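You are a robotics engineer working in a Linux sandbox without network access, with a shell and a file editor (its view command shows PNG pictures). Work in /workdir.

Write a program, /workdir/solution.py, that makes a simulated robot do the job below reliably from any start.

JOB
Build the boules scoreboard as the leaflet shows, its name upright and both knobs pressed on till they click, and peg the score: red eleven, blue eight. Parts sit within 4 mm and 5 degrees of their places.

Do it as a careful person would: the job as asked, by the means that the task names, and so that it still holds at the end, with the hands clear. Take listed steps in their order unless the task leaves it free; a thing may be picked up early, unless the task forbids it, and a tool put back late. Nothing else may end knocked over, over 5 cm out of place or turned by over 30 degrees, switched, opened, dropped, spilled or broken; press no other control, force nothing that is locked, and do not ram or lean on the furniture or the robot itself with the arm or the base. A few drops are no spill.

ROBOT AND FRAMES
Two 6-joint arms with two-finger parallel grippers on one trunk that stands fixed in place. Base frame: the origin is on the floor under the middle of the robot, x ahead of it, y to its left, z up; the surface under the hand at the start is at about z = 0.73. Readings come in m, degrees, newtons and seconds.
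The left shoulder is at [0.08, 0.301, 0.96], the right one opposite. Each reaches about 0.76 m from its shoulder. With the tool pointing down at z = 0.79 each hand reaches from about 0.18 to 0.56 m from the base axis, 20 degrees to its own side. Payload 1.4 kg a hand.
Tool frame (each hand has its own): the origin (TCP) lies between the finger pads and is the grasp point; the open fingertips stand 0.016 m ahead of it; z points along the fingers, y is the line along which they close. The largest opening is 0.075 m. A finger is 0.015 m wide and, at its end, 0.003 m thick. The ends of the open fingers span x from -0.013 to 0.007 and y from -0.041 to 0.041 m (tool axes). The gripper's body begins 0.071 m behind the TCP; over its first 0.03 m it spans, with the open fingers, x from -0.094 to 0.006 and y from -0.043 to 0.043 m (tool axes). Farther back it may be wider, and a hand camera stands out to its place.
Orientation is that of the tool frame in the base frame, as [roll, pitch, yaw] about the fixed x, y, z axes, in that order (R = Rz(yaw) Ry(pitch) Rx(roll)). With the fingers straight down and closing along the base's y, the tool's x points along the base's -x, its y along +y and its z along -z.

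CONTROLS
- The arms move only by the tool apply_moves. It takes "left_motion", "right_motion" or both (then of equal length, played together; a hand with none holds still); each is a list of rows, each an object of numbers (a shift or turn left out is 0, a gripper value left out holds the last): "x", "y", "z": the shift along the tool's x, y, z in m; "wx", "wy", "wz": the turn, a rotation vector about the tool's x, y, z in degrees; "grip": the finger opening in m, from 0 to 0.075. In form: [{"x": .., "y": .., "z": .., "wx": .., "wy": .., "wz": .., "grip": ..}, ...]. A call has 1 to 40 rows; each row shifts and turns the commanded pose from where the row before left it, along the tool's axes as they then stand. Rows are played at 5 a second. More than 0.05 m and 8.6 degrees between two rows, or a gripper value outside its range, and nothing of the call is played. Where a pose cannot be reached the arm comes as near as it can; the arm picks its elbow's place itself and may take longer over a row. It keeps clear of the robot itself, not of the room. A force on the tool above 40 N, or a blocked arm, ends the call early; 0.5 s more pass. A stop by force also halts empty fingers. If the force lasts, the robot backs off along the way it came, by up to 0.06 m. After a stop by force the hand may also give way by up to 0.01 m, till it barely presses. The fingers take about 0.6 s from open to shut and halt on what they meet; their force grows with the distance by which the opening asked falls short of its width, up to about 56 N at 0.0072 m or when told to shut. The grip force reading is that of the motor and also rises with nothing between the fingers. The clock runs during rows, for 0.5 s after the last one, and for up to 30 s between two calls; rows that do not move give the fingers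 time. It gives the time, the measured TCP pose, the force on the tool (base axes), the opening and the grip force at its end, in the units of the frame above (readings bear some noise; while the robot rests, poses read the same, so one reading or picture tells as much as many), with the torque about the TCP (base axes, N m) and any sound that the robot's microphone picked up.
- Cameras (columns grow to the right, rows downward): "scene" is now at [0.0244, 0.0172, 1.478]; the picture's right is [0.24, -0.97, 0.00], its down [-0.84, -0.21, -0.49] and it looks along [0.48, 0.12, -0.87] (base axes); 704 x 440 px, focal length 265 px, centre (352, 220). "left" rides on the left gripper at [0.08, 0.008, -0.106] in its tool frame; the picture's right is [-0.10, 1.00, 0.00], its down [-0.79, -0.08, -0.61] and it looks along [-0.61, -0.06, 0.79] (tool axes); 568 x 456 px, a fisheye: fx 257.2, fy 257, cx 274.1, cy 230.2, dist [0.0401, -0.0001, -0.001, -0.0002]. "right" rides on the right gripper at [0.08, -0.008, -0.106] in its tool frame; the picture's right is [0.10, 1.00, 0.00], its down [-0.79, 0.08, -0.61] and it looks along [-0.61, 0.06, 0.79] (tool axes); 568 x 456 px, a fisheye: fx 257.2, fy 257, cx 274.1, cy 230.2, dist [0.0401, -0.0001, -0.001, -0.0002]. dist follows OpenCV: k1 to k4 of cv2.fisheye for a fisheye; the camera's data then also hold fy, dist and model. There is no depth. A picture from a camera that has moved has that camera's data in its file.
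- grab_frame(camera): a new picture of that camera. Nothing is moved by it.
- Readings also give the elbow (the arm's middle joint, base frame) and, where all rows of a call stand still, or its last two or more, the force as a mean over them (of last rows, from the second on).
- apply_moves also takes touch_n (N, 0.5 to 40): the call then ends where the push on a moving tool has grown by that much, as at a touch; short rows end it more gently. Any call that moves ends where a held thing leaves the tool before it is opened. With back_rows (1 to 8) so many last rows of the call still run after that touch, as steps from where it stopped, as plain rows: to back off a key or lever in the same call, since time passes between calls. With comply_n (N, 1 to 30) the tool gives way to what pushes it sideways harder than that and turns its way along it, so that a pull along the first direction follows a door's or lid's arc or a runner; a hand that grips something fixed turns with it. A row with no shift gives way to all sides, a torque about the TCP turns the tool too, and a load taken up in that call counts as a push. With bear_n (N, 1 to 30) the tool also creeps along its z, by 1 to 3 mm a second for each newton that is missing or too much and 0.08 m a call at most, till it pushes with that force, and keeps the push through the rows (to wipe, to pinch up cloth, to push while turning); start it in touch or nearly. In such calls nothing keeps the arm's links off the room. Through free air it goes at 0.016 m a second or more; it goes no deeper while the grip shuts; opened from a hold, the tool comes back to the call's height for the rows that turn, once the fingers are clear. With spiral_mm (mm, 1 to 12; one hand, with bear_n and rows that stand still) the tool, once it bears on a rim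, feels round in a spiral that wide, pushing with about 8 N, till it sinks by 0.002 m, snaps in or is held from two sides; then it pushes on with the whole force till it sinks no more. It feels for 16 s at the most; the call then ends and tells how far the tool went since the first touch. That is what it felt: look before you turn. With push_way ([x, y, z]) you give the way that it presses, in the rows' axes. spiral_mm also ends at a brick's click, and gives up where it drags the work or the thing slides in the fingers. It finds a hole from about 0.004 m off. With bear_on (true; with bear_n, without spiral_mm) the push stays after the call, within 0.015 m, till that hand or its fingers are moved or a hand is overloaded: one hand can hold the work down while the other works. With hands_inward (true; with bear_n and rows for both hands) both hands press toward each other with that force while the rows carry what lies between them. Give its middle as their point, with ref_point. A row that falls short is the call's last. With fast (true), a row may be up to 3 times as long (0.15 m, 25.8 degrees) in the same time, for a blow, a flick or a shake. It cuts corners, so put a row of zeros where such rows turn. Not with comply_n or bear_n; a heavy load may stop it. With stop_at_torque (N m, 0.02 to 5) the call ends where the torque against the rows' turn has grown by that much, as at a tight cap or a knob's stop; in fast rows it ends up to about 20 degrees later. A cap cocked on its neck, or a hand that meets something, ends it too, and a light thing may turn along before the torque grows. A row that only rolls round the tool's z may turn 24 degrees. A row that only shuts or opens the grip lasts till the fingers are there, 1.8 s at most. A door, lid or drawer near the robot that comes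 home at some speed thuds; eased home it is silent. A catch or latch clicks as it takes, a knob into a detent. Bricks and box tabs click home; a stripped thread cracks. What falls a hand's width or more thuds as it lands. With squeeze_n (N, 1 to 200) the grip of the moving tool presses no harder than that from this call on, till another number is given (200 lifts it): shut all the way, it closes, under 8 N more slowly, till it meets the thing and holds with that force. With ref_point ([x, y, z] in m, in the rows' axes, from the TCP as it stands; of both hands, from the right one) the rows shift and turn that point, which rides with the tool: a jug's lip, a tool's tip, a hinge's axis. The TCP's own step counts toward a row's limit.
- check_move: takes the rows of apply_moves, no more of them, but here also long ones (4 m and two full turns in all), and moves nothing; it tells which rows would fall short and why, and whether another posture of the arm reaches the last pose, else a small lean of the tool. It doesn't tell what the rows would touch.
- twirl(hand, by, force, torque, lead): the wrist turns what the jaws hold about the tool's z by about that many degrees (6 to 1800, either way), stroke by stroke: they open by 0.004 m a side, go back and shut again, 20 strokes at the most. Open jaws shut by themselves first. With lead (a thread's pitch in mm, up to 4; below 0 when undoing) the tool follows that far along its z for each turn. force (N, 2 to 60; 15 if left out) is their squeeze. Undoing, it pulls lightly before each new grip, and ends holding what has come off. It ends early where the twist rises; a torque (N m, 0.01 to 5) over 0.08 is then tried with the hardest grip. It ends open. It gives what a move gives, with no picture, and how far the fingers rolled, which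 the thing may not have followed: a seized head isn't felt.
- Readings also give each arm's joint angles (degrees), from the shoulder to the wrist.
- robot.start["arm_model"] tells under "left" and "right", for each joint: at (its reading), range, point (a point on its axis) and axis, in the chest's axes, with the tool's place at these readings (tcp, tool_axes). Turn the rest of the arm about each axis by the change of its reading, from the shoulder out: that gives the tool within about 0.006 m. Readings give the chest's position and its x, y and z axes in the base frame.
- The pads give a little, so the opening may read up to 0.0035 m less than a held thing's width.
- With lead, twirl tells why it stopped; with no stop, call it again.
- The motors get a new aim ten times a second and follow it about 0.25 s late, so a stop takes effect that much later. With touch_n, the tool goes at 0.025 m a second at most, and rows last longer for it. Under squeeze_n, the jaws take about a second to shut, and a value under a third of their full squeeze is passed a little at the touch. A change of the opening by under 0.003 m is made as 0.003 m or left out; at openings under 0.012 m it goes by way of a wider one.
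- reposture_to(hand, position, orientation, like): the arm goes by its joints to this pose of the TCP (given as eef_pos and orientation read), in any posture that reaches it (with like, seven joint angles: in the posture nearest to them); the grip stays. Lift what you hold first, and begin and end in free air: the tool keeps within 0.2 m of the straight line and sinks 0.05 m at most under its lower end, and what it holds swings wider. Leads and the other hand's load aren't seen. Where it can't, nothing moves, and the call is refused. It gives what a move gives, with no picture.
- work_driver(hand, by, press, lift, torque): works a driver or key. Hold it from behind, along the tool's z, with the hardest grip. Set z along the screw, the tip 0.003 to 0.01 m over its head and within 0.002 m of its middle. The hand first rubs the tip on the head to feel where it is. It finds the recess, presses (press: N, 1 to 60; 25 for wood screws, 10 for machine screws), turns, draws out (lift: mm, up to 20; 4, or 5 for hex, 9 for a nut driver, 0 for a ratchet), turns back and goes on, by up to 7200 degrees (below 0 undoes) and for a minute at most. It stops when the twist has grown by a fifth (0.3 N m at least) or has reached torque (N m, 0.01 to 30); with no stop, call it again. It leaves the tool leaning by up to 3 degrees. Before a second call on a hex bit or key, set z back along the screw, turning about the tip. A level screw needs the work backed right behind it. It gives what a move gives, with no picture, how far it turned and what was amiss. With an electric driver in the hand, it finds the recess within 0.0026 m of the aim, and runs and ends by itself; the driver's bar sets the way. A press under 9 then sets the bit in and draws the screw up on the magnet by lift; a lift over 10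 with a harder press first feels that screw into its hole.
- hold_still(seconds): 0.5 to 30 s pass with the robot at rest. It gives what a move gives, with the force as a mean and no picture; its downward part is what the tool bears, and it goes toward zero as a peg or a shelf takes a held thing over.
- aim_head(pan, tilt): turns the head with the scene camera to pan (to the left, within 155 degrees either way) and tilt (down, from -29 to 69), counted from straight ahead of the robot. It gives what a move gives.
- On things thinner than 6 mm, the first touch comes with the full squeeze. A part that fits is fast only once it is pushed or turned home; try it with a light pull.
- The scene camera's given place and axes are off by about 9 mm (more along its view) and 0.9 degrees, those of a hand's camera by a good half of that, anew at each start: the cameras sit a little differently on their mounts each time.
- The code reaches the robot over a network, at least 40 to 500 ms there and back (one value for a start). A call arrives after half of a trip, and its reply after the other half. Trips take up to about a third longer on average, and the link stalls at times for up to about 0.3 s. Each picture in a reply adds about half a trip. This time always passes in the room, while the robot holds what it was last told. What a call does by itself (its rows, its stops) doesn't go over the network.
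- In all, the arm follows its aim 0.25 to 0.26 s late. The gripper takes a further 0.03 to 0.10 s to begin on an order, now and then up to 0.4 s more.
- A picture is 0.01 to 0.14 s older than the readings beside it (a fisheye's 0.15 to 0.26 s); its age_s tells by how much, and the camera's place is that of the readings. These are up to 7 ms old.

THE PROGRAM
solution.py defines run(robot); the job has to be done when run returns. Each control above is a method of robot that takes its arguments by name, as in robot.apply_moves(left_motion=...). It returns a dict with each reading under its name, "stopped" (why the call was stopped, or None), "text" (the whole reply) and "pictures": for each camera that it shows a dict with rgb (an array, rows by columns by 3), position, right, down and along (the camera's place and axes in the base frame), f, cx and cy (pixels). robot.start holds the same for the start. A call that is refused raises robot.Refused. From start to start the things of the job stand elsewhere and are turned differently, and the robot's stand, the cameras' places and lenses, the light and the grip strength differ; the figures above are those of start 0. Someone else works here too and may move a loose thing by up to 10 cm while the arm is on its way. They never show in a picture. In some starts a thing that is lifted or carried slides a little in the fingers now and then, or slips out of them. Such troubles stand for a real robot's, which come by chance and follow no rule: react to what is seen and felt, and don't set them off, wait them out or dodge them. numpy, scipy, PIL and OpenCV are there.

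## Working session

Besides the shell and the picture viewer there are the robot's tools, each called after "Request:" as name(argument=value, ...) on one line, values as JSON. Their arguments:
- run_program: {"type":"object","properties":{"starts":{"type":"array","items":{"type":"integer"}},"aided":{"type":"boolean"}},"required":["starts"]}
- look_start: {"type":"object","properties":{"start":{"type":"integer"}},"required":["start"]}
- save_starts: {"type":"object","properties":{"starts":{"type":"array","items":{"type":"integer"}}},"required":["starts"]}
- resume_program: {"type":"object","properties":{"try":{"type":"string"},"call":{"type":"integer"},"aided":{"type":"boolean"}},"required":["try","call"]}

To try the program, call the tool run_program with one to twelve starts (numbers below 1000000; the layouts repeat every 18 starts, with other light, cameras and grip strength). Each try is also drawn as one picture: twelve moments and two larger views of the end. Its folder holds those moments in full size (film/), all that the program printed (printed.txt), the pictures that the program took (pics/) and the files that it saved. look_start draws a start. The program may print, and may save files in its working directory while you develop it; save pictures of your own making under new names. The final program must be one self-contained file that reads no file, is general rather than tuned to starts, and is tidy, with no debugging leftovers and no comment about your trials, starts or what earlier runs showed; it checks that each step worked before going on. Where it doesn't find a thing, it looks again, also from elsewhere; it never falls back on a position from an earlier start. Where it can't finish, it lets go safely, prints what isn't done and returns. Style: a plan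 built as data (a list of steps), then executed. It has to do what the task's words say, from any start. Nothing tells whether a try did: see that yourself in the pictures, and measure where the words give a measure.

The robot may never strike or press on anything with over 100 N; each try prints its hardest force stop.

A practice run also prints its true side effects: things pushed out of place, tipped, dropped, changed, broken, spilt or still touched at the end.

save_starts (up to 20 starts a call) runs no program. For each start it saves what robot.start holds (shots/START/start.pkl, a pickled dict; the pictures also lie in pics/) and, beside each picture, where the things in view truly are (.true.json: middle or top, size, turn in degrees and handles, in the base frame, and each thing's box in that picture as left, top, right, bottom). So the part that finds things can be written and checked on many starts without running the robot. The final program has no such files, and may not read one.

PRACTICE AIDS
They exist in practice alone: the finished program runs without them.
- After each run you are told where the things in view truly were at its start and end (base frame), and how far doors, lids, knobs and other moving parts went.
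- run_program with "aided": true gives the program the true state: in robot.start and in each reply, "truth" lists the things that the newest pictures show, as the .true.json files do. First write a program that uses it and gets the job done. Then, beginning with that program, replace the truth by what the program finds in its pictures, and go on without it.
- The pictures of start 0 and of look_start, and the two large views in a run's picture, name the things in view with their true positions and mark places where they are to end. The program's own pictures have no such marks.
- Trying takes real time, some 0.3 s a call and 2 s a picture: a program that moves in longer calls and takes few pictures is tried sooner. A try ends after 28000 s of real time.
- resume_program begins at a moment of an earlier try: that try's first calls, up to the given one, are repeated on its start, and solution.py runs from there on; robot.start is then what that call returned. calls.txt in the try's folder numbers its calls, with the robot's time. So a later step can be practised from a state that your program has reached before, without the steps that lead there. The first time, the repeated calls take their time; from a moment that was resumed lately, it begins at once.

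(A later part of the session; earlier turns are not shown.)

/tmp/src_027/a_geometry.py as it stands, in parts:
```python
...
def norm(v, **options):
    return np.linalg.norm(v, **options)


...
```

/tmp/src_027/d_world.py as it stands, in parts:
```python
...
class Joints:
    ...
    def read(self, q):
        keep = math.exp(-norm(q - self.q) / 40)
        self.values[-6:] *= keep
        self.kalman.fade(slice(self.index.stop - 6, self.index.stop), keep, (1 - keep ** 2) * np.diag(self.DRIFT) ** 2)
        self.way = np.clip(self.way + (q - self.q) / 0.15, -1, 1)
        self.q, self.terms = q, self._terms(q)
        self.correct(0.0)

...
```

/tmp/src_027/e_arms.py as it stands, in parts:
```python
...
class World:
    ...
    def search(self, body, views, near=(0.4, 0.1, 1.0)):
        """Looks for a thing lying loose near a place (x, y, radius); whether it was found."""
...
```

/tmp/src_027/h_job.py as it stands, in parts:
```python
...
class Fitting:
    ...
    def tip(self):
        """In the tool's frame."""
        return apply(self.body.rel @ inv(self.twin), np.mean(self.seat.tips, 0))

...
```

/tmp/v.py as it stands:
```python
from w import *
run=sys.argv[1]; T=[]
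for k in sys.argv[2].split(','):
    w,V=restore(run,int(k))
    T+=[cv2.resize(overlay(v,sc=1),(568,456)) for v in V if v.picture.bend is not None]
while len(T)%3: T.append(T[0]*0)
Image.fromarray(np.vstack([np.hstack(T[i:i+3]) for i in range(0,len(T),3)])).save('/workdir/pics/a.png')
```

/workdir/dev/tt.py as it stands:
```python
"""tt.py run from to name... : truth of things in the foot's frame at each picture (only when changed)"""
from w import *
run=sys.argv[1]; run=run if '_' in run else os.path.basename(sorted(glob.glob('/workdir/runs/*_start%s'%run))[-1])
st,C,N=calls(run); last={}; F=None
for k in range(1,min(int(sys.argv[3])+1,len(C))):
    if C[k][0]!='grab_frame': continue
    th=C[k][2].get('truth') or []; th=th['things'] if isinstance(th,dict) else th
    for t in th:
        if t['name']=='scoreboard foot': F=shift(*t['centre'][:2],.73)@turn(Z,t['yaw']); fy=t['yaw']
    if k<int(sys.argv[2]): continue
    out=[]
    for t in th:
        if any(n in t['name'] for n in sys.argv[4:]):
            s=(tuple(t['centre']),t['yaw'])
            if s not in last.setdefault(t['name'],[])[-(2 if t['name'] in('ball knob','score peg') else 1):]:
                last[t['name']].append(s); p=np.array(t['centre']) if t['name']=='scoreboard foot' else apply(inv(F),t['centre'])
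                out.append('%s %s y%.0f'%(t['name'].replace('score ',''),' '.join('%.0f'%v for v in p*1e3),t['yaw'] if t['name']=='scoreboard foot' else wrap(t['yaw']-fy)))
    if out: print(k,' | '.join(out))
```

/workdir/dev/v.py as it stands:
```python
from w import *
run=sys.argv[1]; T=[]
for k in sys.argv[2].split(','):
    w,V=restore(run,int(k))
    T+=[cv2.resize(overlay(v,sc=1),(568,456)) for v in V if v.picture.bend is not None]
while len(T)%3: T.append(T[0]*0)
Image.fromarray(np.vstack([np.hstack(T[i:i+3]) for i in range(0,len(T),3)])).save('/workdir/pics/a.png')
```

Request:
run_program(starts=[150,152,154,157,159,160,158,155,156,147,149,144], aided=true)

```text
start 150: the program ran to its end; ended at 1854 s after 912 calls; force stops 0; side effects: none; picture: runs/027_start150/film.png
truly, at the start (base frame, m): scoreboard foot middle [0.419, 0.119, 0.745], turned 139.0 degrees; red score post middle [0.336, 0.374, 0.739], turned -98.0 degrees; score peg middle [0.25, -0.105, 0.737], turned -76.0 degrees; blue score post middle [0.379, 0.285, 0.739], turned -90.0 degrees; score peg middle [0.211, -0.156, 0.737], turned -127.0 degrees; slate middle [0.516, -0.145, 0.816], turned -107.0 degrees; chalk stick middle [0.49, -0.228, 0.766], turned -107.0 degrees; jack ball middle [0.474, -0.279, 0.767], turned -107.0 degrees; name bar middle [0.347, -0.158, 0.742], turned -65.0 degrees; ball knob middle [0.509, -0.352, 0.747], turned -132.0 degrees; ball knob middle [0.198, 0.162, 0.747], turned 0.0 degrees; scoreboard leaflet middle [0.672, 0.183, 0.863], turned -91.0 degrees; slate holder middle [0.5, -0.197, 0.743], turned -107.0 degrees
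truly, at the end (base frame, m): scoreboard foot middle [0.406, -0.018, 0.745], turned -130.0 degrees; red score post middle [0.463, 0.015, 0.846], turned -130.0 degrees; score peg middle [0.45, 0.017, 0.877], turned -130.0 degrees; blue score post middle [0.383, -0.079, 0.846], turned -130.0 degrees; score peg middle [0.379, -0.067, 0.856], turned -127.0 degrees; slate middle [0.422, -0.033, 0.836], turned -130.0 degrees; chalk stick middle [0.371, -0.021, 0.767], turned -161.0 degrees; jack ball middle [0.402, 0.018, 0.771], turned 40.0 degrees; name bar middle [0.423, -0.032, 0.933], turned -130.0 degrees; ball knob middle [0.465, 0.018, 0.962], turned -79.0 degrees; ball knob middle [0.381, -0.082, 0.962], turned -24.0 degrees
The board is built and the score is pegged.

start 152: the program ran to its end; ended at 380 s after 168 calls; force stops 0; side effects: score red post is still touched; picture: runs/027_start152/film.png
truly, at the start (base frame, m): scoreboard foot middle [0.442, 0.182, 0.745], turned 75.0 degrees; red score post middle [0.389, 0.49, 0.739], turned -85.0 degrees; score peg middle [0.333, 0.03, 0.737], turned -92.0 degrees; blue score post middle [0.402, 0.397, 0.739], turned -91.0 degrees; score peg middle [0.205, -0.065, 0.737], turned -58.0 degrees; slate middle [0.547, -0.043, 0.816], turned -116.0 degrees; chalk stick middle [0.509, -0.121, 0.766], turned -116.0 degrees; jack ball middle [0.485, -0.17, 0.767], turned -116.0 degrees; name bar middle [0.272, 0.131, 0.742], turned -90.0 degrees; ball knob middle [0.214, 0.191, 0.747], turned 154.0 degrees; ball knob middle [0.372, -0.199, 0.747], turned 115.0 degrees; slate holder middle [0.523, -0.093, 0.743], turned -116.0 degrees
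truly, at the end (base frame, m): scoreboard foot middle [0.305, -0.272, 0.788], turned -59.0 degrees; red score post middle [0.355, -0.162, 0.82], turned -57.0 degrees; score peg middle [0.333, 0.03, 0.737], turned -92.0 degrees; blue score post middle [0.402, 0.397, 0.739], turned -91.0 degrees; score peg middle [0.205, -0.065, 0.737], turned -58.0 degrees; slate middle [0.547, -0.043, 0.816], turned -116.0 degrees; name bar middle [0.272, 0.131, 0.742], turned -90.0 degrees; ball knob middle [0.214, 0.191, 0.747], turned 154.0 degrees; ball knob middle [0.372, -0.199, 0.747], turned 115.0 degrees; slate holder middle [0.523, -0.093, 0.743], turned -116.0 degrees
stand the red post on the left: out of reach
stand the red post on the left: stopped in row 40 (left hand): the arm was blocked; the commanded pose is now the measured one
stand the red post on the left: the robot is in its own way
stand the red post on the left: the robot is in its own way
stand the red post on the left: the robot is in its own way
stand the red post on the left: the robot is in its own way
stand the red post on the left: the robot is in its own way
stand the red post on the left: the robot is in its own way
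while letting go: the robot is in its own way
while letting go: the robot is in its own way
while letting go: the robot is in its own way
Not done: stand the red post on the left; stand the blue post on the right; slide the slate between the posts; put the name bar on, upright; press the left knob on till it clicks; press the right knob on till it clicks; stand the chalk in its hole; lay the jack on its ring; peg red 11; peg blue 8; look the board over

start 154: the program ran to its end; ended at 1477 s after 823 calls; force stops 0; side effects: none; picture: runs/027_start154/film.png
truly, at the start (base frame, m): scoreboard foot middle [0.481, 0.152, 0.745], turned 64.0 degrees; red score post middle [0.424, 0.455, 0.739], turned -61.0 degrees; score peg middle [0.3, -0.103, 0.737], turned -94.0 degrees; blue score post middle [0.434, 0.333, 0.739], turned -89.0 degrees; score peg middle [0.368, -0.106, 0.737], turned -98.0 degrees; slate middle [0.564, -0.1, 0.816], turned -74.0 degrees; chalk stick middle [0.588, -0.183, 0.766], turned -74.0 degrees; jack ball middle [0.603, -0.235, 0.767], turned -74.0 degrees; name bar middle [0.317, 0.185, 0.742], turned -93.0 degrees; ball knob middle [0.436, -0.157, 0.747], turned 161.0 degrees; ball knob middle [0.376, -0.273, 0.747], turned -60.0 degrees; slate holder middle [0.579, -0.153, 0.743], turned -74.0 degrees
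truly, at the end (base frame, m): scoreboard foot middle [0.437, 0.078, 0.745], turned -90.0 degrees; red score post middle [0.459, 0.14, 0.846], turned -90.0 degrees; score peg middle [0.449, 0.023, 0.856], turned -86.0 degrees; blue score post middle [0.459, 0.016, 0.846], turned -90.0 degrees; score peg middle [0.449, 0.133, 0.876], turned -87.0 degrees; slate middle [0.459, 0.077, 0.836], turned -90.0 degrees; chalk stick middle [0.412, 0.053, 0.767], turned -44.0 degrees; jack ball middle [0.411, 0.103, 0.771], turned -61.0 degrees; name bar middle [0.46, 0.077, 0.933], turned -90.0 degrees; ball knob middle [0.459, 0.143, 0.962], turned -155.0 degrees; ball knob middle [0.459, 0.013, 0.962], turned -44.0 degrees
The board is built and the score is pegged.

start 157: the program ran to its end; ended at 1611 s after 958 calls; force stops 0; side effects: none; picture: runs/027_start157/film.png
truly, at the start (base frame, m): scoreboard foot middle [0.563, 0.117, 0.745], turned -98.0 degrees; red score post middle [0.464, 0.451, 0.739], turned -71.0 degrees; score peg middle [0.426, -0.028, 0.737], turned -122.0 degrees; blue score post middle [0.539, 0.301, 0.739], turned -86.0 degrees; score peg middle [0.373, -0.056, 0.737], turned -108.0 degrees; slate middle [0.509, -0.095, 0.816], turned -74.0 degrees; chalk stick middle [0.532, -0.178, 0.766], turned -74.0 degrees; jack ball middle [0.547, -0.23, 0.767], turned -74.0 degrees; name bar middle [0.444, 0.116, 0.742], turned -97.0 degrees; ball knob middle [0.388, -0.218, 0.747], turned 127.0 degrees; ball knob middle [0.379, 0.048, 0.747], turned 87.0 degrees; slate holder middle [0.524, -0.148, 0.743], turned -74.0 degrees
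truly, at the end (base frame, m): scoreboard foot middle [0.477, 0.125, 0.745], turned -61.0 degrees; red score post middle [0.466, 0.19, 0.846], turned -61.0 degrees; score peg middle [0.515, 0.083, 0.856], turned -57.0 degrees; blue score post middle [0.527, 0.082, 0.846], turned -61.0 degrees; score peg middle [0.46, 0.179, 0.877], turned -64.0 degrees; slate middle [0.497, 0.135, 0.836], turned -61.0 degrees; chalk stick middle [0.468, 0.09, 0.767], turned -45.0 degrees; jack ball middle [0.442, 0.134, 0.771], turned 49.0 degrees; name bar middle [0.497, 0.136, 0.933], turned -60.0 degrees; ball knob middle [0.465, 0.193, 0.962], turned 84.0 degrees; ball knob middle [0.529, 0.079, 0.962], turned 128.0 degrees
press the left knob on till it clicks: stopped in row 6 (left hand): the held thing left the tool; the commanded pose is now the measured one
press the left knob on till it clicks: the first knob slipped out
The board is built and the score is pegged.

start 159: the program ran to its end; ended at 1967 s after 932 calls; force stops 0; side effects: none; picture: runs/027_start159/film.png
truly, at the start (base frame, m): scoreboard foot middle [0.453, 0.135, 0.745], turned -95.0 degrees; red score post middle [0.439, 0.42, 0.739], turned -64.0 degrees; score peg middle [0.354, -0.128, 0.737], turned -80.0 degrees; blue score post middle [0.391, 0.292, 0.739], turned -90.0 degrees; score peg middle [0.255, -0.092, 0.737], turned -61.0 degrees; slate middle [0.493, -0.148, 0.816], turned -99.0 degrees; chalk stick middle [0.479, -0.234, 0.766], turned -99.0 degrees; jack ball middle [0.471, -0.287, 0.767], turned -99.0 degrees; name bar middle [0.29, 0.079, 0.742], turned 134.0 degrees; ball knob middle [0.474, -0.01, 0.747], turned 4.0 degrees; ball knob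 middle [0.405, -0.086, 0.747], turned 15.0 degrees; slate holder middle [0.485, -0.202, 0.743], turned -99.0 degrees
truly, at the end (base frame, m): scoreboard foot middle [0.442, 0.128, 0.745], turned -150.0 degrees; red score post middle [0.506, 0.139, 0.846], turned -150.0 degrees; score peg middle [0.495, 0.145, 0.876], turned -148.0 degrees; blue score post middle [0.399, 0.078, 0.846], turned -150.0 degrees; score peg middle [0.4, 0.09, 0.856], turned -147.0 degrees; slate middle [0.452, 0.108, 0.836], turned -150.0 degrees; chalk stick middle [0.406, 0.138, 0.767], turned -120.0 degrees; jack ball middle [0.45, 0.163, 0.771], turned -91.0 degrees; name bar middle [0.453, 0.108, 0.933], turned -150.0 degrees; ball knob middle [0.396, 0.076, 0.962], turned -12.0 degrees; ball knob middle [0.509, 0.141, 0.962], turned 43.0 degrees
stand the chalk in its hole: the chalk isn't where it was
The board is built and the score is pegged.

start 160: the program ran to its end; ended at 1794 s after 956 calls; force stops 0; side effects: none; picture: runs/027_start160/film.png
truly, at the start (base frame, m): scoreboard foot middle [0.469, 0.066, 0.745], turned 177.0 degrees; red score post middle [0.454, 0.468, 0.739], turned -120.0 degrees; score peg middle [0.351, -0.075, 0.737], turned -127.0 degrees; blue score post middle [0.503, 0.347, 0.739], turned -89.0 degrees; score peg middle [0.265, -0.093, 0.737], turned -103.0 degrees; slate middle [0.554, -0.122, 0.816], turned -104.0 degrees; chalk stick middle [0.532, -0.206, 0.766], turned -104.0 degrees; jack ball middle [0.518, -0.258, 0.767], turned -104.0 degrees; name bar middle [0.405, 0.222, 0.742], turned 41.0 degrees; ball knob middle [0.359, -0.224, 0.747], turned -80.0 degrees; ball knob middle [0.303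, 0.114, 0.747], turned -97.0 degrees; slate holder middle [0.54, -0.175, 0.743], turned -104.0 degrees; scoreboard leaflet middle [0.733, 0.154, 0.863], turned -89.0 degrees
truly, at the end (base frame, m): scoreboard foot middle [0.451, 0.046, 0.745], turned -130.0 degrees; red score post middle [0.507, 0.079, 0.846], turned -130.0 degrees; score peg middle [0.495, 0.08, 0.877], turned -130.0 degrees; blue score post middle [0.427, -0.016, 0.846], turned -130.0 degrees; score peg middle [0.423, -0.004, 0.855], turned -128.0 degrees; slate middle [0.468, 0.033, 0.836], turned -130.0 degrees; chalk stick middle [0.415, 0.044, 0.767], turned -131.0 degrees; jack ball middle [0.447, 0.082, 0.771], turned 53.0 degrees; name bar middle [0.467, 0.032, 0.933], turned 50.0 degrees; ball knob middle [0.425, -0.018, 0.962], turned -58.0 degrees; ball knob middle [0.509, 0.081, 0.962], turned -48.0 degrees
The board is built and the score is pegged.

start 158: the program ran to its end; ended at 1757 s after 1124 calls; force stops 0; side effects: none; picture: runs/027_start158/film.png
truly, at the start (base frame, m): scoreboard foot middle [0.609, 0.259, 0.745], turned -72.0 degrees; red score post middle [0.491, 0.568, 0.739], turned -74.0 degrees; score peg middle [0.405, 0.008, 0.737], turned -118.0 degrees; blue score post middle [0.481, 0.448, 0.739], turned -86.0 degrees; score peg middle [0.386, -0.075, 0.737], turned -70.0 degrees; slate middle [0.497, 0.005, 0.816], turned -87.0 degrees; chalk stick middle [0.501, -0.082, 0.766], turned -87.0 degrees; jack ball middle [0.504, -0.135, 0.767], turned -87.0 degrees; name bar middle [0.414, 0.167, 0.742], turned -94.0 degrees; ball knob middle [0.36, 0.22, 0.747], turned 156.0 degrees; ball knob middle [0.489, 0.261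, 0.747], turned -169.0 degrees; slate holder middle [0.5, -0.05, 0.743], turned -87.0 degrees
truly, at the end (base frame, m): scoreboard foot middle [0.495, 0.226, 0.745], turned -60.0 degrees; red score post middle [0.483, 0.291, 0.846], turned -60.0 degrees; score peg middle [0.478, 0.279, 0.876], turned -63.0 degrees; blue score post middle [0.546, 0.183, 0.846], turned -60.0 degrees; score peg middle [0.533, 0.183, 0.855], turned -45.0 degrees; slate middle [0.515, 0.237, 0.836], turned -60.0 degrees; chalk stick middle [0.485, 0.191, 0.767], turned -60.0 degrees; jack ball middle [0.46, 0.235, 0.771], turned -60.0 degrees; name bar middle [0.514, 0.237, 0.933], turned -60.0 degrees; ball knob middle [0.482, 0.294, 0.962], turned 169.0 degrees; ball knob middle [0.547, 0.181, 0.962], turned 148.0 degrees
lay the foot ready: stopped in row 5 (left hand): the held thing left the tool; the commanded pose is now the measured one
lay the foot ready: the foot slipped out
stand the red post on the left: no grip takes the red post to its place
stand the red post on the left: no grip takes the red post to its place
The board is built and the score is pegged.

start 155: the program ran to its end; ended at 1948 s after 1021 calls; force stops 0; side effects: none; picture: runs/027_start155/film.png
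truly, at the start (base frame, m): scoreboard foot middle [0.537, 0.209, 0.745], turned -111.0 degrees; red score post middle [0.44, 0.488, 0.739], turned -99.0 degrees; score peg middle [0.357, 0.066, 0.737], turned -121.0 degrees; blue score post middle [0.444, 0.389, 0.739], turned -84.0 degrees; score peg middle [0.387, -0.111, 0.737], turned -61.0 degrees; slate middle [0.557, -0.043, 0.816], turned -101.0 degrees; chalk stick middle [0.539, -0.128, 0.766], turned -101.0 degrees; jack ball middle [0.528, -0.181, 0.767], turned -101.0 degrees; name bar middle [0.408, 0.067, 0.742], turned 91.0 degrees; ball knob middle [0.691, 0.012, 0.747], turned -165.0 degrees; ball knob middle [0.386, 0.216, 0.747], turned 154.0 degrees; slate holder middle [0.546, -0.097, 0.743], turned -101.0 degrees
truly, at the end (base frame, m): scoreboard foot middle [0.422, -0.028, 0.745], turned -101.0 degrees; red score post middle [0.455, 0.029, 0.846], turned -100.0 degrees; score peg middle [0.423, -0.085, 0.855], turned -100.0 degrees; blue score post middle [0.433, -0.094, 0.846], turned -101.0 degrees; score peg middle [0.444, 0.023, 0.876], turned -97.0 degrees; slate middle [0.444, -0.033, 0.836], turned -101.0 degrees; chalk stick middle [0.392, -0.049, 0.767], turned -115.0 degrees; jack ball middle [0.401, 0.001, 0.771], turned -111.0 degrees; name bar middle [0.445, -0.032, 0.933], turned 80.0 degrees; ball knob middle [0.456, 0.032, 0.962], turned -169.0 degrees; ball knob middle [0.432, -0.096, 0.962], turned 141.0 degrees
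lay the foot ready: something stops the fingers before the foot
put the name bar on, upright: stopped in row 6 (right hand): the held thing left the tool; the commanded pose is now the measured one
put the name bar on, upright: the name bar slipped out
peg red 11: the first peg isn't home
The board is built and the score is pegged.

start 156: the program ran to its end; ended at 1370 s after 759 calls; force stops 0; side effects: none; picture: runs/027_start156/film.png
truly, at the start (base frame, m): scoreboard foot middle [0.426, 0.209, 0.745], turned -70.0 degrees; red score post middle [0.367, 0.489, 0.739], turned -79.0 degrees; score peg middle [0.268, 0.044, 0.737], turned -104.0 degrees; blue score post middle [0.4, 0.384, 0.739], turned -91.0 degrees; score peg middle [0.336, -0.093, 0.737], turned -64.0 degrees; slate middle [0.52, -0.077, 0.816], turned -83.0 degrees; chalk stick middle [0.53, -0.163, 0.766], turned -83.0 degrees; jack ball middle [0.537, -0.217, 0.767], turned -83.0 degrees; name bar middle [0.264, 0.173, 0.742], turned 89.0 degrees; ball knob middle [0.393, -0.029, 0.747], turned 151.0 degrees; ball knob middle [0.399, -0.126, 0.747], turned 101.0 degrees; slate holder middle [0.526, -0.131, 0.743], turned -83.0 degrees; scoreboard leaflet middle [0.685, 0.287, 0.863], turned -78.0 degrees
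truly, at the end (base frame, m): scoreboard foot middle [0.419, 0.207, 0.745], turned -70.0 degrees; red score post middle [0.419, 0.273, 0.846], turned -70.0 degrees; score peg middle [0.411, 0.263, 0.876], turned -74.0 degrees; blue score post middle [0.461, 0.156, 0.846], turned -70.0 degrees; score peg middle [0.449, 0.159, 0.856], turned -66.0 degrees; slate middle [0.44, 0.214, 0.836], turned -70.0 degrees; chalk stick middle [0.403, 0.175, 0.767], turned -55.0 degrees; jack ball middle [0.386, 0.222, 0.771], turned -107.0 degrees; name bar middle [0.44, 0.215, 0.933], turned 111.0 degrees; ball knob middle [0.462, 0.154, 0.962], turned 171.0 degrees; ball knob middle [0.418, 0.276, 0.962], turned 136.0 degrees
The board is built and the score is pegged.

start 147: the program ran to its end; ended at 1732 s after 1050 calls; force stops 0; side effects: none; picture: runs/027_start147/film.png
truly, at the start (base frame, m): scoreboard foot middle [0.574, 0.059, 0.745], turned 41.0 degrees; red score post middle [0.461, 0.385, 0.739], turned -86.0 degrees; score peg middle [0.516, -0.09, 0.737], turned -116.0 degrees; blue score post middle [0.523, 0.3, 0.739], turned -92.0 degrees; score peg middle [0.372, -0.087, 0.737], turned -54.0 degrees; slate middle [0.644, -0.141, 0.816], turned -60.0 degrees; chalk stick middle [0.687, -0.217, 0.766], turned -60.0 degrees; jack ball middle [0.713, -0.264, 0.767], turned -60.0 degrees; name bar middle [0.386, 0.153, 0.742], turned -113.0 degrees; ball knob middle [0.521, -0.309, 0.747], turned 171.0 degrees; ball knob middle [0.509, -0.202, 0.747], turned 39.0 degrees; slate holder middle [0.671, -0.189, 0.743], turned -60.0 degrees
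truly, at the end (base frame, m): scoreboard foot middle [0.432, 0.082, 0.745], turned -70.0 degrees; red score post middle [0.432, 0.148, 0.846], turned -70.0 degrees; score peg middle [0.424, 0.138, 0.877], turned -74.0 degrees; blue score post middle [0.474, 0.03, 0.846], turned -70.0 degrees; score peg middle [0.46, 0.032, 0.855], turned -62.0 degrees; slate middle [0.452, 0.09, 0.836], turned -70.0 degrees; chalk stick middle [0.416, 0.049, 0.767], turned -25.0 degrees; jack ball middle [0.399, 0.097, 0.771], turned 65.0 degrees; name bar middle [0.453, 0.089, 0.933], turned -70.0 degrees; ball knob middle [0.431, 0.15, 0.962], turned -169.0 degrees; ball knob middle [0.475, 0.028, 0.962], turned 71.0 degrees
lay the foot ready: something stops the fingers before the foot
peg red 11: the first peg isn't home
The board is built and the score is pegged.

start 149: the program ran to its end; ended at 1598 s after 859 calls; force stops 0; side effects: none; picture: runs/027_start149/film.png
truly, at the start (base frame, m): scoreboard foot middle [0.416, 0.458, 0.745], turned -42.0 degrees; red score post middle [0.125, 0.656, 0.739], turned -71.0 degrees; score peg middle [0.41, 0.17, 0.737], turned -16.0 degrees; blue score post middle [0.201, 0.553, 0.739], turned -54.0 degrees; score peg middle [0.418, 0.098, 0.737], turned -10.0 degrees; slate middle [0.559, 0.304, 0.816], turned -45.0 degrees; chalk stick middle [0.62, 0.242, 0.766], turned -45.0 degrees; jack ball middle [0.658, 0.204, 0.767], turned -45.0 degrees; name bar middle [0.348, 0.295, 0.742], turned -66.0 degrees; ball knob middle [0.456, 0.226, 0.747], turned 141.0 degrees; ball knob middle [0.656, 0.482, 0.747], turned -155.0 degrees; scoreboard leaflet middle [0.458, 0.701, 0.863], turned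 -46.0 degrees; slate holder middle [0.598, 0.265, 0.743], turned -45.0 degrees
truly, at the end (base frame, m): scoreboard foot middle [0.365, 0.447, 0.745], turned -11.0 degrees; red score post middle [0.308, 0.48, 0.846], turned -11.0 degrees; score peg middle [0.42, 0.447, 0.855], turned -10.0 degrees; blue score post middle [0.429, 0.457, 0.846], turned -11.0 degrees; score peg middle [0.313, 0.469, 0.876], turned -10.0 degrees; slate middle [0.368, 0.469, 0.836], turned -11.0 degrees; chalk stick middle [0.384, 0.416, 0.767], turned 4.0 degrees; jack ball middle [0.335, 0.426, 0.771], turned -179.0 degrees; name bar middle [0.369, 0.469, 0.933], turned -11.0 degrees; ball knob middle [0.305, 0.481, 0.962], turned -168.0 degrees; ball knob middle [0.432, 0.456, 0.962], turned -147.0 degrees; scoreboard leaflet middle [0.458, 0.701, 0.863], turned -46.0 degrees
The board is built and the score is pegged.

start 144: the program ran to its end; ended at 1588 s after 915 calls; force stops 0; side effects: none; picture: runs/027_start144/film.png
truly, at the start (base frame, m): scoreboard foot middle [0.452, 0.267, 0.745], turned 91.0 degrees; red score post middle [0.372, 0.524, 0.739], turned -99.0 degrees; score peg middle [0.278, 0.112, 0.737], turned -126.0 degrees; blue score post middle [0.426, 0.436, 0.739], turned -96.0 degrees; score peg middle [0.31, -0.054, 0.737], turned -114.0 degrees; slate middle [0.571, 0.006, 0.816], turned -54.0 degrees; chalk stick middle [0.622, -0.064, 0.766], turned -54.0 degrees; jack ball middle [0.654, -0.108, 0.767], turned -54.0 degrees; name bar middle [0.305, 0.24, 0.742], turned -72.0 degrees; ball knob middle [0.431, 0.071, 0.747], turned 139.0 degrees; ball knob middle [0.357, 0.089, 0.747], turned 139.0 degrees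; scoreboard leaflet middle [0.672, 0.378, 0.863], turned -86.0 degrees
truly, at the end (base frame, m): scoreboard foot middle [0.444, 0.256, 0.745], turned -59.0 degrees; red score post middle [0.431, 0.321, 0.846], turned -59.0 degrees; score peg middle [0.425, 0.309, 0.876], turned -63.0 degrees; blue score post middle [0.496, 0.214, 0.846], turned -59.0 degrees; score peg middle [0.483, 0.215, 0.856], turned -55.0 degrees; slate middle [0.464, 0.266, 0.836], turned -59.0 degrees; chalk stick middle [0.435, 0.22, 0.767], turned -29.0 degrees; jack ball middle [0.409, 0.264, 0.771], turned -30.0 degrees; name bar middle [0.463, 0.267, 0.933], turned -59.0 degrees; ball knob middle [0.429, 0.323, 0.962], turned -146.0 degrees; ball knob middle [0.497, 0.212, 0.962], turned 151.0 degrees
The board is built and the score is pegged.
```

```bash
cd /workdir; sed -n '20,100p' runs/027_start152/trace.txt | cut -c1-210 | grep -v "settle"
```

```text
  17   38   56   search first peg True [318.43  16.15]
  17   38   56   search second peg False 
  24   51   74   look left,right foot 86/75 rpos 71/63 bpos 73/62 hold 88/92 nbar 76/69 slat 88/76 leaf 75/81 jack 66/72 chal 30/67 fkno 77/71 fpeg 59/76
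  24   51   74   lose second knob tumbled=False
  24   51   74   lose second peg tumbled=False
  24   51   76   search second knob True [208.87 179.12]
  24   51   76   search second peg False 
  31   60   91   look left,right foot 77/82 rpos 70/60 bpos 82/59 hold 84/85 nbar 78/85 slat 83 leaf 74/71 fkno 71/74 skno 87/84 fpeg 56/59
  31   60   91   lose second peg tumbled=False
  31   60  102   search second peg True [191.28 -80.19]
  31   60  547  site [0.44 0.1 ] -90.0
  31   60  547  place foot
  31   60  547   bring foot False
  31   60  547    take foot left grip [ 61. -18.  25.] z[ 0.  0. -1.]
  34   96  570     fingers 74.8 -> 74.9 force 0
  38  103  577     look left foot 77 rpos 70 bpos 68 nbar 85 leaf 86
  42  109  583     look left foot 75 rpos 68 bpos 79 leaf 86
  48  118  590     glide miss [ 1.5 -0.3  1.4] deg 0.4 
  50  119  591     glide miss [-1.2  0.4 -1.5] deg 0.1 
  52  120  592     glide miss [-1.6  0.2 -0. ] deg 0.3 
  54  121  593     glide miss [ 1.9 -0.3 -0.1] deg 0.3 
  55  123  595     fingers 0.0 -> 67.6 force 51
  57  125  598     glide miss [-1.3 -0.4 -3.1] deg 0.5 
  59  126  602     look left foot 84 rpos 68 bpos 71 leaf 85 
  59  126  602    put left 
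  67  152  645     look left foot 87 hold 54 nbar 90 slat 89 leaf 71 fpeg 57 speg 54 
  73  162  661     glide miss [-0.1 -0.9  1.7] deg 0.2 
  75  163  663     relax 
  75  163  663     release left
  76  164  664      fingers 74.6 -> 74.9 force 0
  78  166  666      glide miss [-0.2  0.3 -1.6] deg 0.1 
  80  168  668     look left foot 76 hold 64 nbar 91 slat 93 leaf 71 fpeg 61 speg 58
  80  168  668  place red post
  80  168  668   bring red post False
  80  168  669    take red post left grip [ 3. -8. 63.] z[ 0.    0.94 -0.34]
  81  169  670     fingers 62.0 -> 61.9 force 0
  85  178  678     look left foot 50! rpos 81 bpos 87 leaf 83
  89  184  684     look left foot 31 rpos 86 bpos 85 leaf 84
  93  190  688     glide miss [-0.5  0.5 -0.4] deg 0.2 
  94  192  690     fingers 0.0 -> 45.5 force 51
  96  194  693     glide miss [-0.1  0.  -1.6] deg 0.5 
  98  195  698      search foot False 
  98  195  698     look left foot 39 rpos 87 bpos 86 leaf 84 
  98  195  698    insert red post short 0 strength 11
 102  210  721     observe right   
 109  225  746     look left,right foot 82/85 rpos 66/65 bpos 69 hold 48 nbar 87 slat 92 leaf 76/80 skno 79 fpeg 82 speg 80 red post off [-3.47  1.34 37.2 ] rot [-1.88  0.45  1.06]
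 114  231  760     look left,right foot 76/86 rpos 65/82 bpos 68 hold 60 nbar 87 slat 93 leaf 76/79 skno 71 fpeg 79 speg 79 red post off [-0.12  1.05 29.46] rot [ 0.23 -0.07 -0.2 ]
 118  238  771     glide miss [0.9 0.1 0.5] deg 0.4 tip [ 0.1  1.4 16.6] rot [ 0.4 -0.1  0.2]
 118  238  771     enter red post short 0 strength 11
 120  244  783      stir 1.5N r2 tip [-1.5 -3.5 10.5] rot [-0.7  0.4  0.1]
 122  246  787      glide miss [ 4.1  0.1 12.5] deg 2.8 tip [ 0.2  8.1 10. ] rot [ 2.8 -0.2  0.3]
 124  252  798      stir 2.2N r1 tip [-0.3  0.4  8.9] rot [0.  0.3 0. ]
 126  254  802      glide miss [ 4.5  0.1 11.7] deg 2.8 tip [0.5 8.4 9.2] rot [ 2.7 -0.5  0.4]
 128  259  812      stir 2.2N r1 tip [-0.8  1.6  8.6] rot [ 0.6 -0.   0.4]
 131  260  818       search foot False 
 131  260  818      look left,right foot 25/8 rpos 75/73 nbar 88 slat 93 leaf 74/78 skno 78 fpeg 83 speg 76 red post off [-1.3  -7.26  4.66] rot [-7.22  0.12  0.21]
 131  260  818     withdraw red post short 0 strength 10
 133  265  825      glide miss [-3.9  2.  -9.3] deg 1.6 tip [ -3.7 -15.7   7.6] rot [-8.8  0.4  0.6]
 135  271  837      stir -1.5N r1 tip [-3.7 -3.5  3.4] rot [-1.8  1.5  1. ]
 135  271  837       ! glide NoWay('out of reach')
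 135  271  837      ! withdraw NoWay('out of reach')
 135  271  837     ! insert NoWay('out of reach')
 135  271  837    ! bring NoWay('out of reach')
 135  271  837   ! place NoWay('out of reach')
 137  272  842   search foot False 
 137  272  842  look left foot 21 rpos 83 slat 89 leaf 58 red post off [ -3.01 -11.59   3.71] rot [-8.45  1.43  1.18]
 137  272  842  place red post
 137  272  842   bring red post False
 137  272  842    set_down left
 137  272  855     put left 
 143  304  905       REPLY stopped in row 40 (left hand): the arm was blocked; the commanded pose is now the measured one ['stopped in row 40 (left hand): the arm was blocked; the commanded pose is now the meas
 143  304  905       ! play Trouble('stopped in row 40 (left hand): the arm was blocked; the commanded pose is now the measured one')
 143  304  905      ! put Trouble('stopped in row 40 (left hand): the arm was blocked; the commanded pose is now the measured one')
 143  304  905     ! set_down Trouble('stopped in row 40 (left hand): the arm was blocked; the commanded pose is now the measured one')
```

View /workdir/runs/027_start152/film.png

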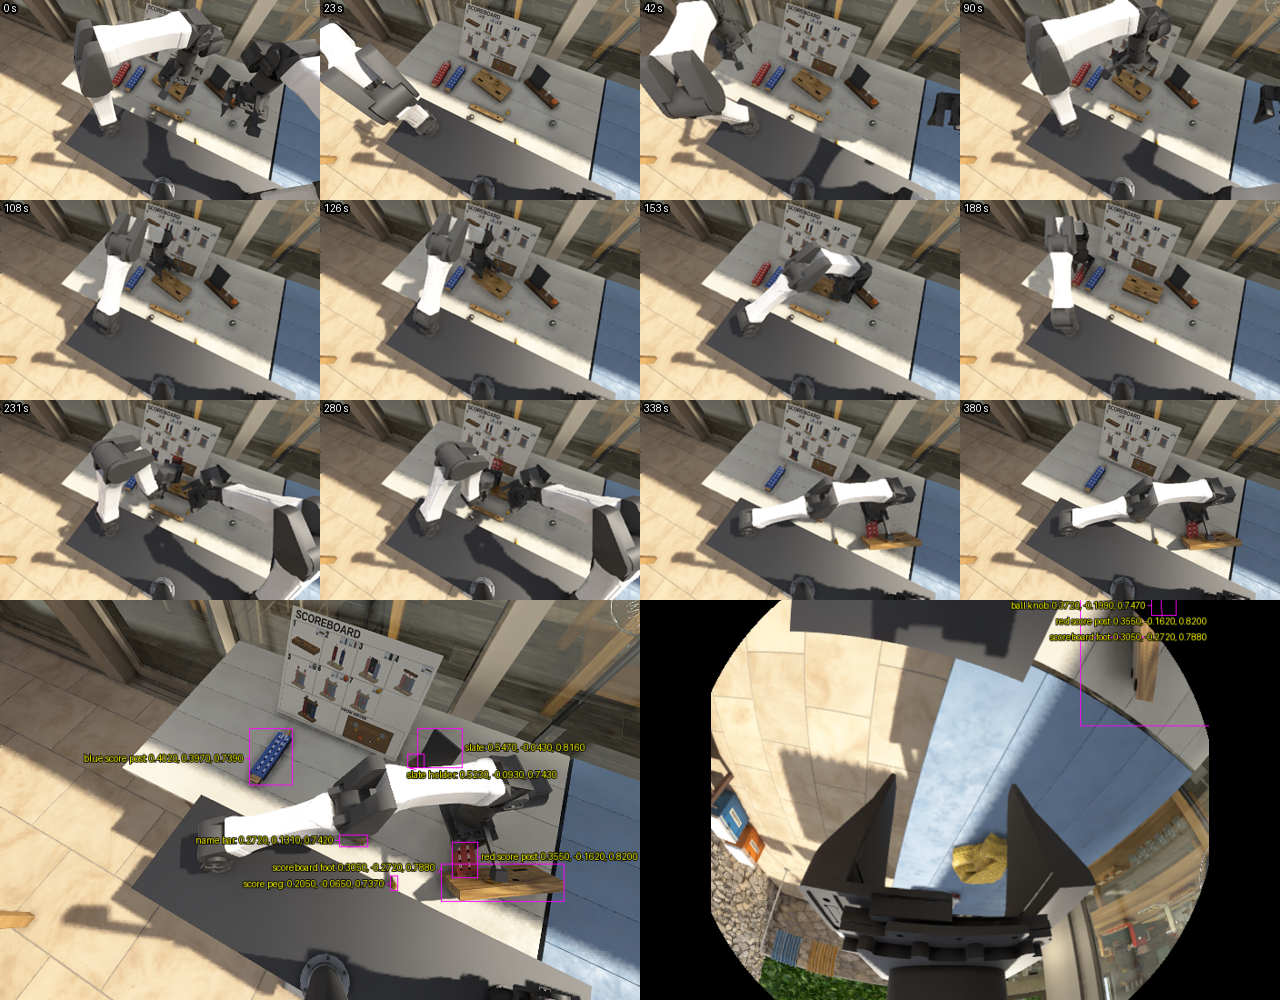

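```bash
cd /workdir/dev; python tt.py 152 100 150 foot "red" ; python v.py 027_start152 114,131,137; sed -n '100,130p' ../runs/027_start152/trace.txt | cut -c1-260 | head -14
```

```text
108 scoreboard foot 447 113 745 y-89 | red post -65 27 153 y0
113 red post -63 23 146 y-1
130 scoreboard foot 439 114 750 y-89 | red post -62 34 120 y0
137 scoreboard foot 435 116 751 y-88 | red post -60 37 119 y0
145 scoreboard foot 341 -104 989 y-114 | red post -87 78 303 y2
149 scoreboard foot 305 -272 788 y-59 | red post -69 101 90 y2
 143  304  905     ! set_down Trouble('stopped in row 40 (left hand): the arm was blocked; the commanded pose is now the measured one')
 143  304  905    ! bring Trouble('stopped in row 40 (left hand): the arm was blocked; the commanded pose is now the measured one')
 143  304  905   ! place Trouble('stopped in row 40 (left hand): the arm was blocked; the commanded pose is now the measured one')
 145  305  909   search holder False 
 145  305  909  look left rpos 60 hold 2 slat 55 leaf 51 jack 2 chal 4 
 145  305  909  place red post
 145  305  909   bring red post False
 145  305  909    set_down left
 145  305  916     put left 
 149  319  939       search foot False 
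 149  319  939      look left foot 0 rpos 21 bpos 55 nbar 71 leaf 59 fpeg 60 speg 58 
 150  319  942        REPLY None ["left hand would fall short: row 1, 2 (row 1: the arm can't take that pose from this posture; short by 0.011 m and 1.0 degrees; another posture of the arm reaches the last pose)"]
 150  319  942        ! play NoWay('the robot is in its own way')
 150  319  942       ! settle NoWay('the robot is in its own way')
```

View /workdir/pics/a.png

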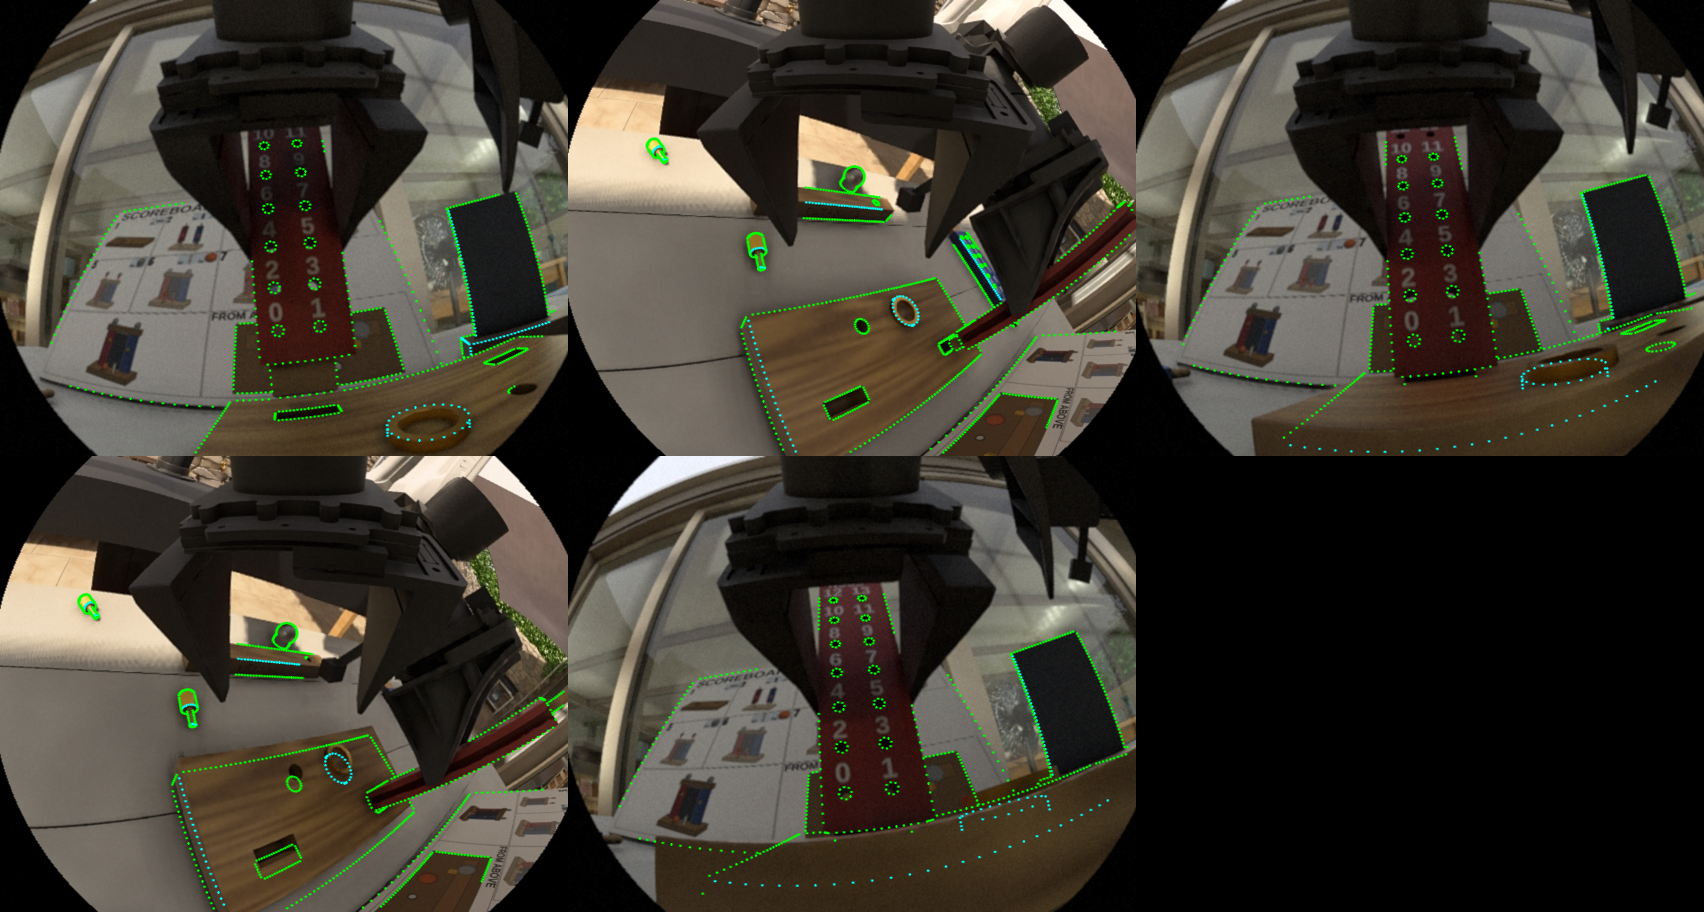

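```bash
cd /workdir; cat > /tmp/g5.py <<'E'
import glob,re,sys,numpy as np
from collections import Counter
C=Counter()
def nums(s): return [float(x) for x in re.findall(r'-?\d+\.?\d*',s)]
for f in sorted(glob.glob('runs/01[789]_*/trace.txt')+glob.glob('runs/02[137]_*/trace.txt')):
    L=open(f).read().split('\n')
    for i,l in enumerate(L):
        m=re.search(r'enter (.*) short',l)
        if not m: continue
        kind=m.group(1).split()[-1]; C[kind]+=1; seq=[]; bad=False
        for l2 in L[i+1:i+60]:
            if re.search(r'relax|withdraw|press|^.{15} *!',l2): 
                if 'withdraw' in l2: seq.append('W'); C[kind,'W']+=1
                break
            t=re.search(r'tip (\[.*?\])',l2)
            if 'glide' in l2:
                miss=nums(re.search(r'miss (\[.*?\])',l2).group(1)); d=float(re.search(r'deg (\S+)',l2).group(1)); tip=nums(t.group(1))
                stall=np.linalg.norm(miss)>7; bad|=stall
                seq.append(('G!%.0f(%.1f°)'%(tip[2],d)) if stall else 'g%.0f'%tip[2])
            elif 'stir' in l2: seq.append('s%.0f'%nums(t.group(1))[2])
            elif 'look' in l2:
                o=re.search(r'off (\[.*?\]) rot (\[.*?\])',l2); ft=re.search(r'foot (\S+)',l2)
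                seq.append('L[%s z%.0f r%.0f]'%(ft and ft.group(1),nums(o.group(1))[2],np.linalg.norm(nums(o.group(2)))) if o else 'L')
        if bad:
            C[kind,'stall']+=1
            if kind==sys.argv[1]: print(f.split('/')[1].replace('start',''),' '.join(seq)[:170])
print(sorted(C.items(),key=str))
E
python /tmp/g5.py post
```

```text
017_36 s15 s10 G!7(1.2°) G!7(1.3°) s7 L[65 z2 r2] s1Traceback (most recent call last):
  File "/tmp/g5.py", line 17, in <module>
    miss=nums(re.search(r'miss (\[.*?\])',l2).group(1)); d=float(re.search(r'deg (\S+)',l2).group(1)); tip=nums(t.group(1))
                                                                                                                ^^^^^^^
AttributeError: 'NoneType' object has no attribute 'group'
```

```bash
cd /workdir; sed -i "s/            if 'glide' in l2:/            if not t and 'look' not in l2: continue\n            if 'glide' in l2:/" /tmp/g5.py; python /tmp/g5.py post
```

```text
017_36 s15 s10 G!7(1.2°) G!7(1.3°) s7 L[65 z2 r2] s1
017_39 s13 g5 G!4(0.7°) G!4(0.8°) s2 g3 s3 L[59/87 z1 r1] s0
017_41 s12 g8 G!7(1.5°) s7 s7 L[53 z8 r3] s4 g1 s0
017_41 s12 g7 G!6(0.3°) s4 g3 s0 L[89 z1 r1] s1
017_47 s13 G!11(0.4°) g1 s-0 s-1
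017_47 s17 s11 G!5(1.0°) G!5(1.0°) s4 L[58/73 z1 r0] s1
017_50 s14 g9 G!9(0.1°) s6 G!5(0.2°) s4 L[86 z4 r1] g3 s1 s1
017_50 s10 G!8(0.5°) G!8(0.2°) s3 g2 s1 L[83 z1 r0] s1
018_49 s15 s9 G!7(0.6°) G!7(0.5°) s2 L[70 z2 r1] g1 s0
018_59 s15 s11 G!5(1.1°) G!5(1.6°) s5 L[59 z5 r2] s4 g3 s3 s1 s2
018_59 s13 g6 G!4(0.3°) G!4(0.3°) s2 g2 s0 s-0
019_75 s15 s12 g6 G!5(0.4°) s5 L[68/64 z1 r1] s1
019_80 s10 G!4(1.5°) G!4(1.5°) s3 G!4(1.4°) s3 L[20/12 z5 r5] W
021_85 s10 G!6(0.4°) g2 g2 s-1 s-1
021_96 s14 g10 G!10(2.5°) W
027_152 s10 G!10(2.8°) s9 G!9(2.8°) s9 L[25/8 z5 r7] W
[('bar', 66), ('chalk', 87), ('jack', 68), ('knob', 133), ('peg', 147), ('post', 143), ('slate', 81), (('bar', 'stall'), 2), (('chalk', 'W'), 19), (('chalk', 'stall'), 11), (('jack', 'W'), 4), (('knob', 'W'), 2), (('knob', 'stall'), 1), (('peg', 'stall'), 2), (('post', 'W'), 4), (('post', 'stall'), 16), (('slate', 'W'), 9), (('slate', 'stall'), 8)]
```

```bash
cd /workdir; for r in 019_start80 021_start96; do n=$(grep -n "withdraw .* post" runs/$r/trace.txt | head -1 | cut -d: -f1); sed -n "$((n-9)),$((n+16))p" runs/$r/trace.txt | sed -E 's/ (hold|nbar|slat|leaf|jack|fkno|skno|fpeg|speg|chal) [0-9!\/]+//g' | grep -v settle | cut -c1-150; echo; done
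```

```text
 107  313  686     enter red post short 0 strength 10
 108  319  696      stir 1.5N r2 tip [-0.5 -7.3 10.3] rot [-1.6  0.2  0. ]
 109  321  699      glide miss [ 1.5 -0.4  7.1] deg 1.5 tip [-1.   4.2  4.3] rot [ 1.4  0.5 -0.1]
 110  323  702      glide miss [ 1.6 -0.2  7. ] deg 1.5 tip [-1.1  4.3  4.2] rot [ 1.4  0.4 -0. ]
 111  328  711      stir 2.2N r1 tip [ 0.3 -2.5  2.9] rot [-0.4  0.1 -0.1]
 112  330  713      glide miss [1.6 0.2 6.9] deg 1.4 tip [-1.3  3.9  4.1] rot [ 1.3  0.3 -0.1]
 113  336  722      stir 2.2N r1 tip [-0.6 -1.1  2.6] rot [-0.5  0.2  0.5]
 116  337  732       search foot False 
 116  337  732      look left,right foot 20/12 rpos 80/75 bpos 57 red post off [-2.13 -8.77  4.85] rot [-5.43  0.43  0.71]
 116  337  732     withdraw red post short 0 strength 9
 117  342  738      glide miss [-2.9  2.8 -8.8] deg 1.7 tip [ -4.5 -17.2   8.3] rot [-7.1  0.7  1.1]
 118  347  748      stir -1.5N r1 tip [-4.3 -3.1  4.6] rot [-1.4  0.6  0.6]
 119  349  751      glide miss [ -3.    2.7 -10.4] deg 2.1 tip [-2.6 -7.5  6. ] rot [-2.   0.5  0.5]
 120  355  760      stir -1.5N r1 tip [-1.9 -1.6  4.5] rot [-1.3  0.6  0.3]
 121  357  764      glide miss [ -1.9   2.  -10.3] deg 2.0 tip [-2.4 -6.1  6. ] rot [-1.9  0.6  0.4]
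 122  362  773      stir -1.5N r1 tip [-3.8 -0.8  4.7] rot [-1.   0.7  0.9]
 123  364  776      glide miss [ -1.2   3.5 -11.2] deg 2.2 tip [-4.2 -6.   5.3] rot [-1.9  0.6  0.9]
 124  370  785      stir -1.5N r1 tip [-3.9 -2.2  4.2] rot [-1.1  1.1  0.5]
 125  371  787     relax tip [-4.  -2.8  3.3] rot [-1.2  1.1  0.5]
 125  371  787     release left
 126  372  788      fingers 61.6 -> 61.5 force 0
 127  375  791      glide miss [ 0.3 -0.4 -0.8] deg 0.2 
 127  375  791     verify red post
 130  376  797       search foot True [383.2   59.31]
 130  376  797      look left,right foot 69/66 rpos 75/85 bpos 49 red post off [-0.01  0.21  0.52] rot [-0.02  0.03  0.12]
 130  376  797  place blue post

 152  272  686     look left,right foot 72 rpos 71/85 bpos 67 red post off [-0.76 -3.06 39.29] rot [-0.17  0.21  0.03]
 157  278  697     look left,right foot 72 rpos 72/79 bpos 69 red post off [ 0.31  1.04 29.95] rot [ 0.34  0.18 -0.34]
 161  285  706     glide miss [-0.5 -2.1  5.7] deg 1.1 tip [ 2.   4.3 21.9] rot [ 1.1 -0.1 -0.3]
 161  285  706     enter red post short 0 strength 10
 163  291  717      stir 1.5N r2 tip [ 1.6 -4.7 14.3] rot [-1.1 -0.5  0.3]
 165  292  720      glide miss [-0.   0.   3.6] deg 0.3 tip [ 0.1  0.7 10.5] rot [ 0.3 -0.  -0.1]
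 167  294  724      glide miss [ 1.6 -2.3 12.8] deg 2.5 tip [-0.1  9.5 10.3] rot [ 2.5  0.2 -0.4]
 167  294  724     withdraw red post short 0 strength 10
 169  296  728      glide miss [ 1.3  1.3 -9.6] deg 1.7 tip [-0.7  5.3 12.4] rot [ 1.  -0.3  0.3]
 171  302  738      stir -1.5N r1 tip [-3.1  2.7 12.8] rot [0.5 0.5 0.2]
 173  304  744      glide miss [  1.    2.7 -11.5] deg 2.2 tip [-1.3 -6.5 13.1] rot [-1.9 -0.5  1. ]
 175  310  755      stir -1.5N r1 tip [-2.4  1.4 12.7] rot [-0.1  0.6  0.2]
 177  311  759      glide miss [ -0.2   0.6 -11.7] deg 1.7 tip [-0.1 -5.  12.8] rot [-1.6 -0.1  0.3]
 179  317  770      stir -1.5N r1 tip [-0.3  2.1 13. ] rot [0.2 0.  0.2]
 181  319  774      glide miss [  0.2   2.1 -11.7] deg 1.7 tip [-0.4 -5.5 13.1] rot [-1.5 -0.4  0.6]
 183  324  785      stir -1.5N r1 tip [-2.2  0.5 12.9] rot [-0.1  0.3  0.2]
 185  326  788     relax tip [-2.2 -0.3 12.1] rot [-0.3  0.3  0.2]
 185  326  788     release left
 186  327  789      fingers 61.5 -> 61.6 force 0
 188  329  792      glide miss [-1.2 -2.3 -4.1] deg 0.8 
 188  329  792     verify red post
 191  331  798       search foot False 
 191  331  798      look left,right foot 6/8 rpos 26!/11 bpos 58 red post off [ 0.   0.  12.1] rot [-0.  0. -0.]
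 191  331  798      spot red post False
```

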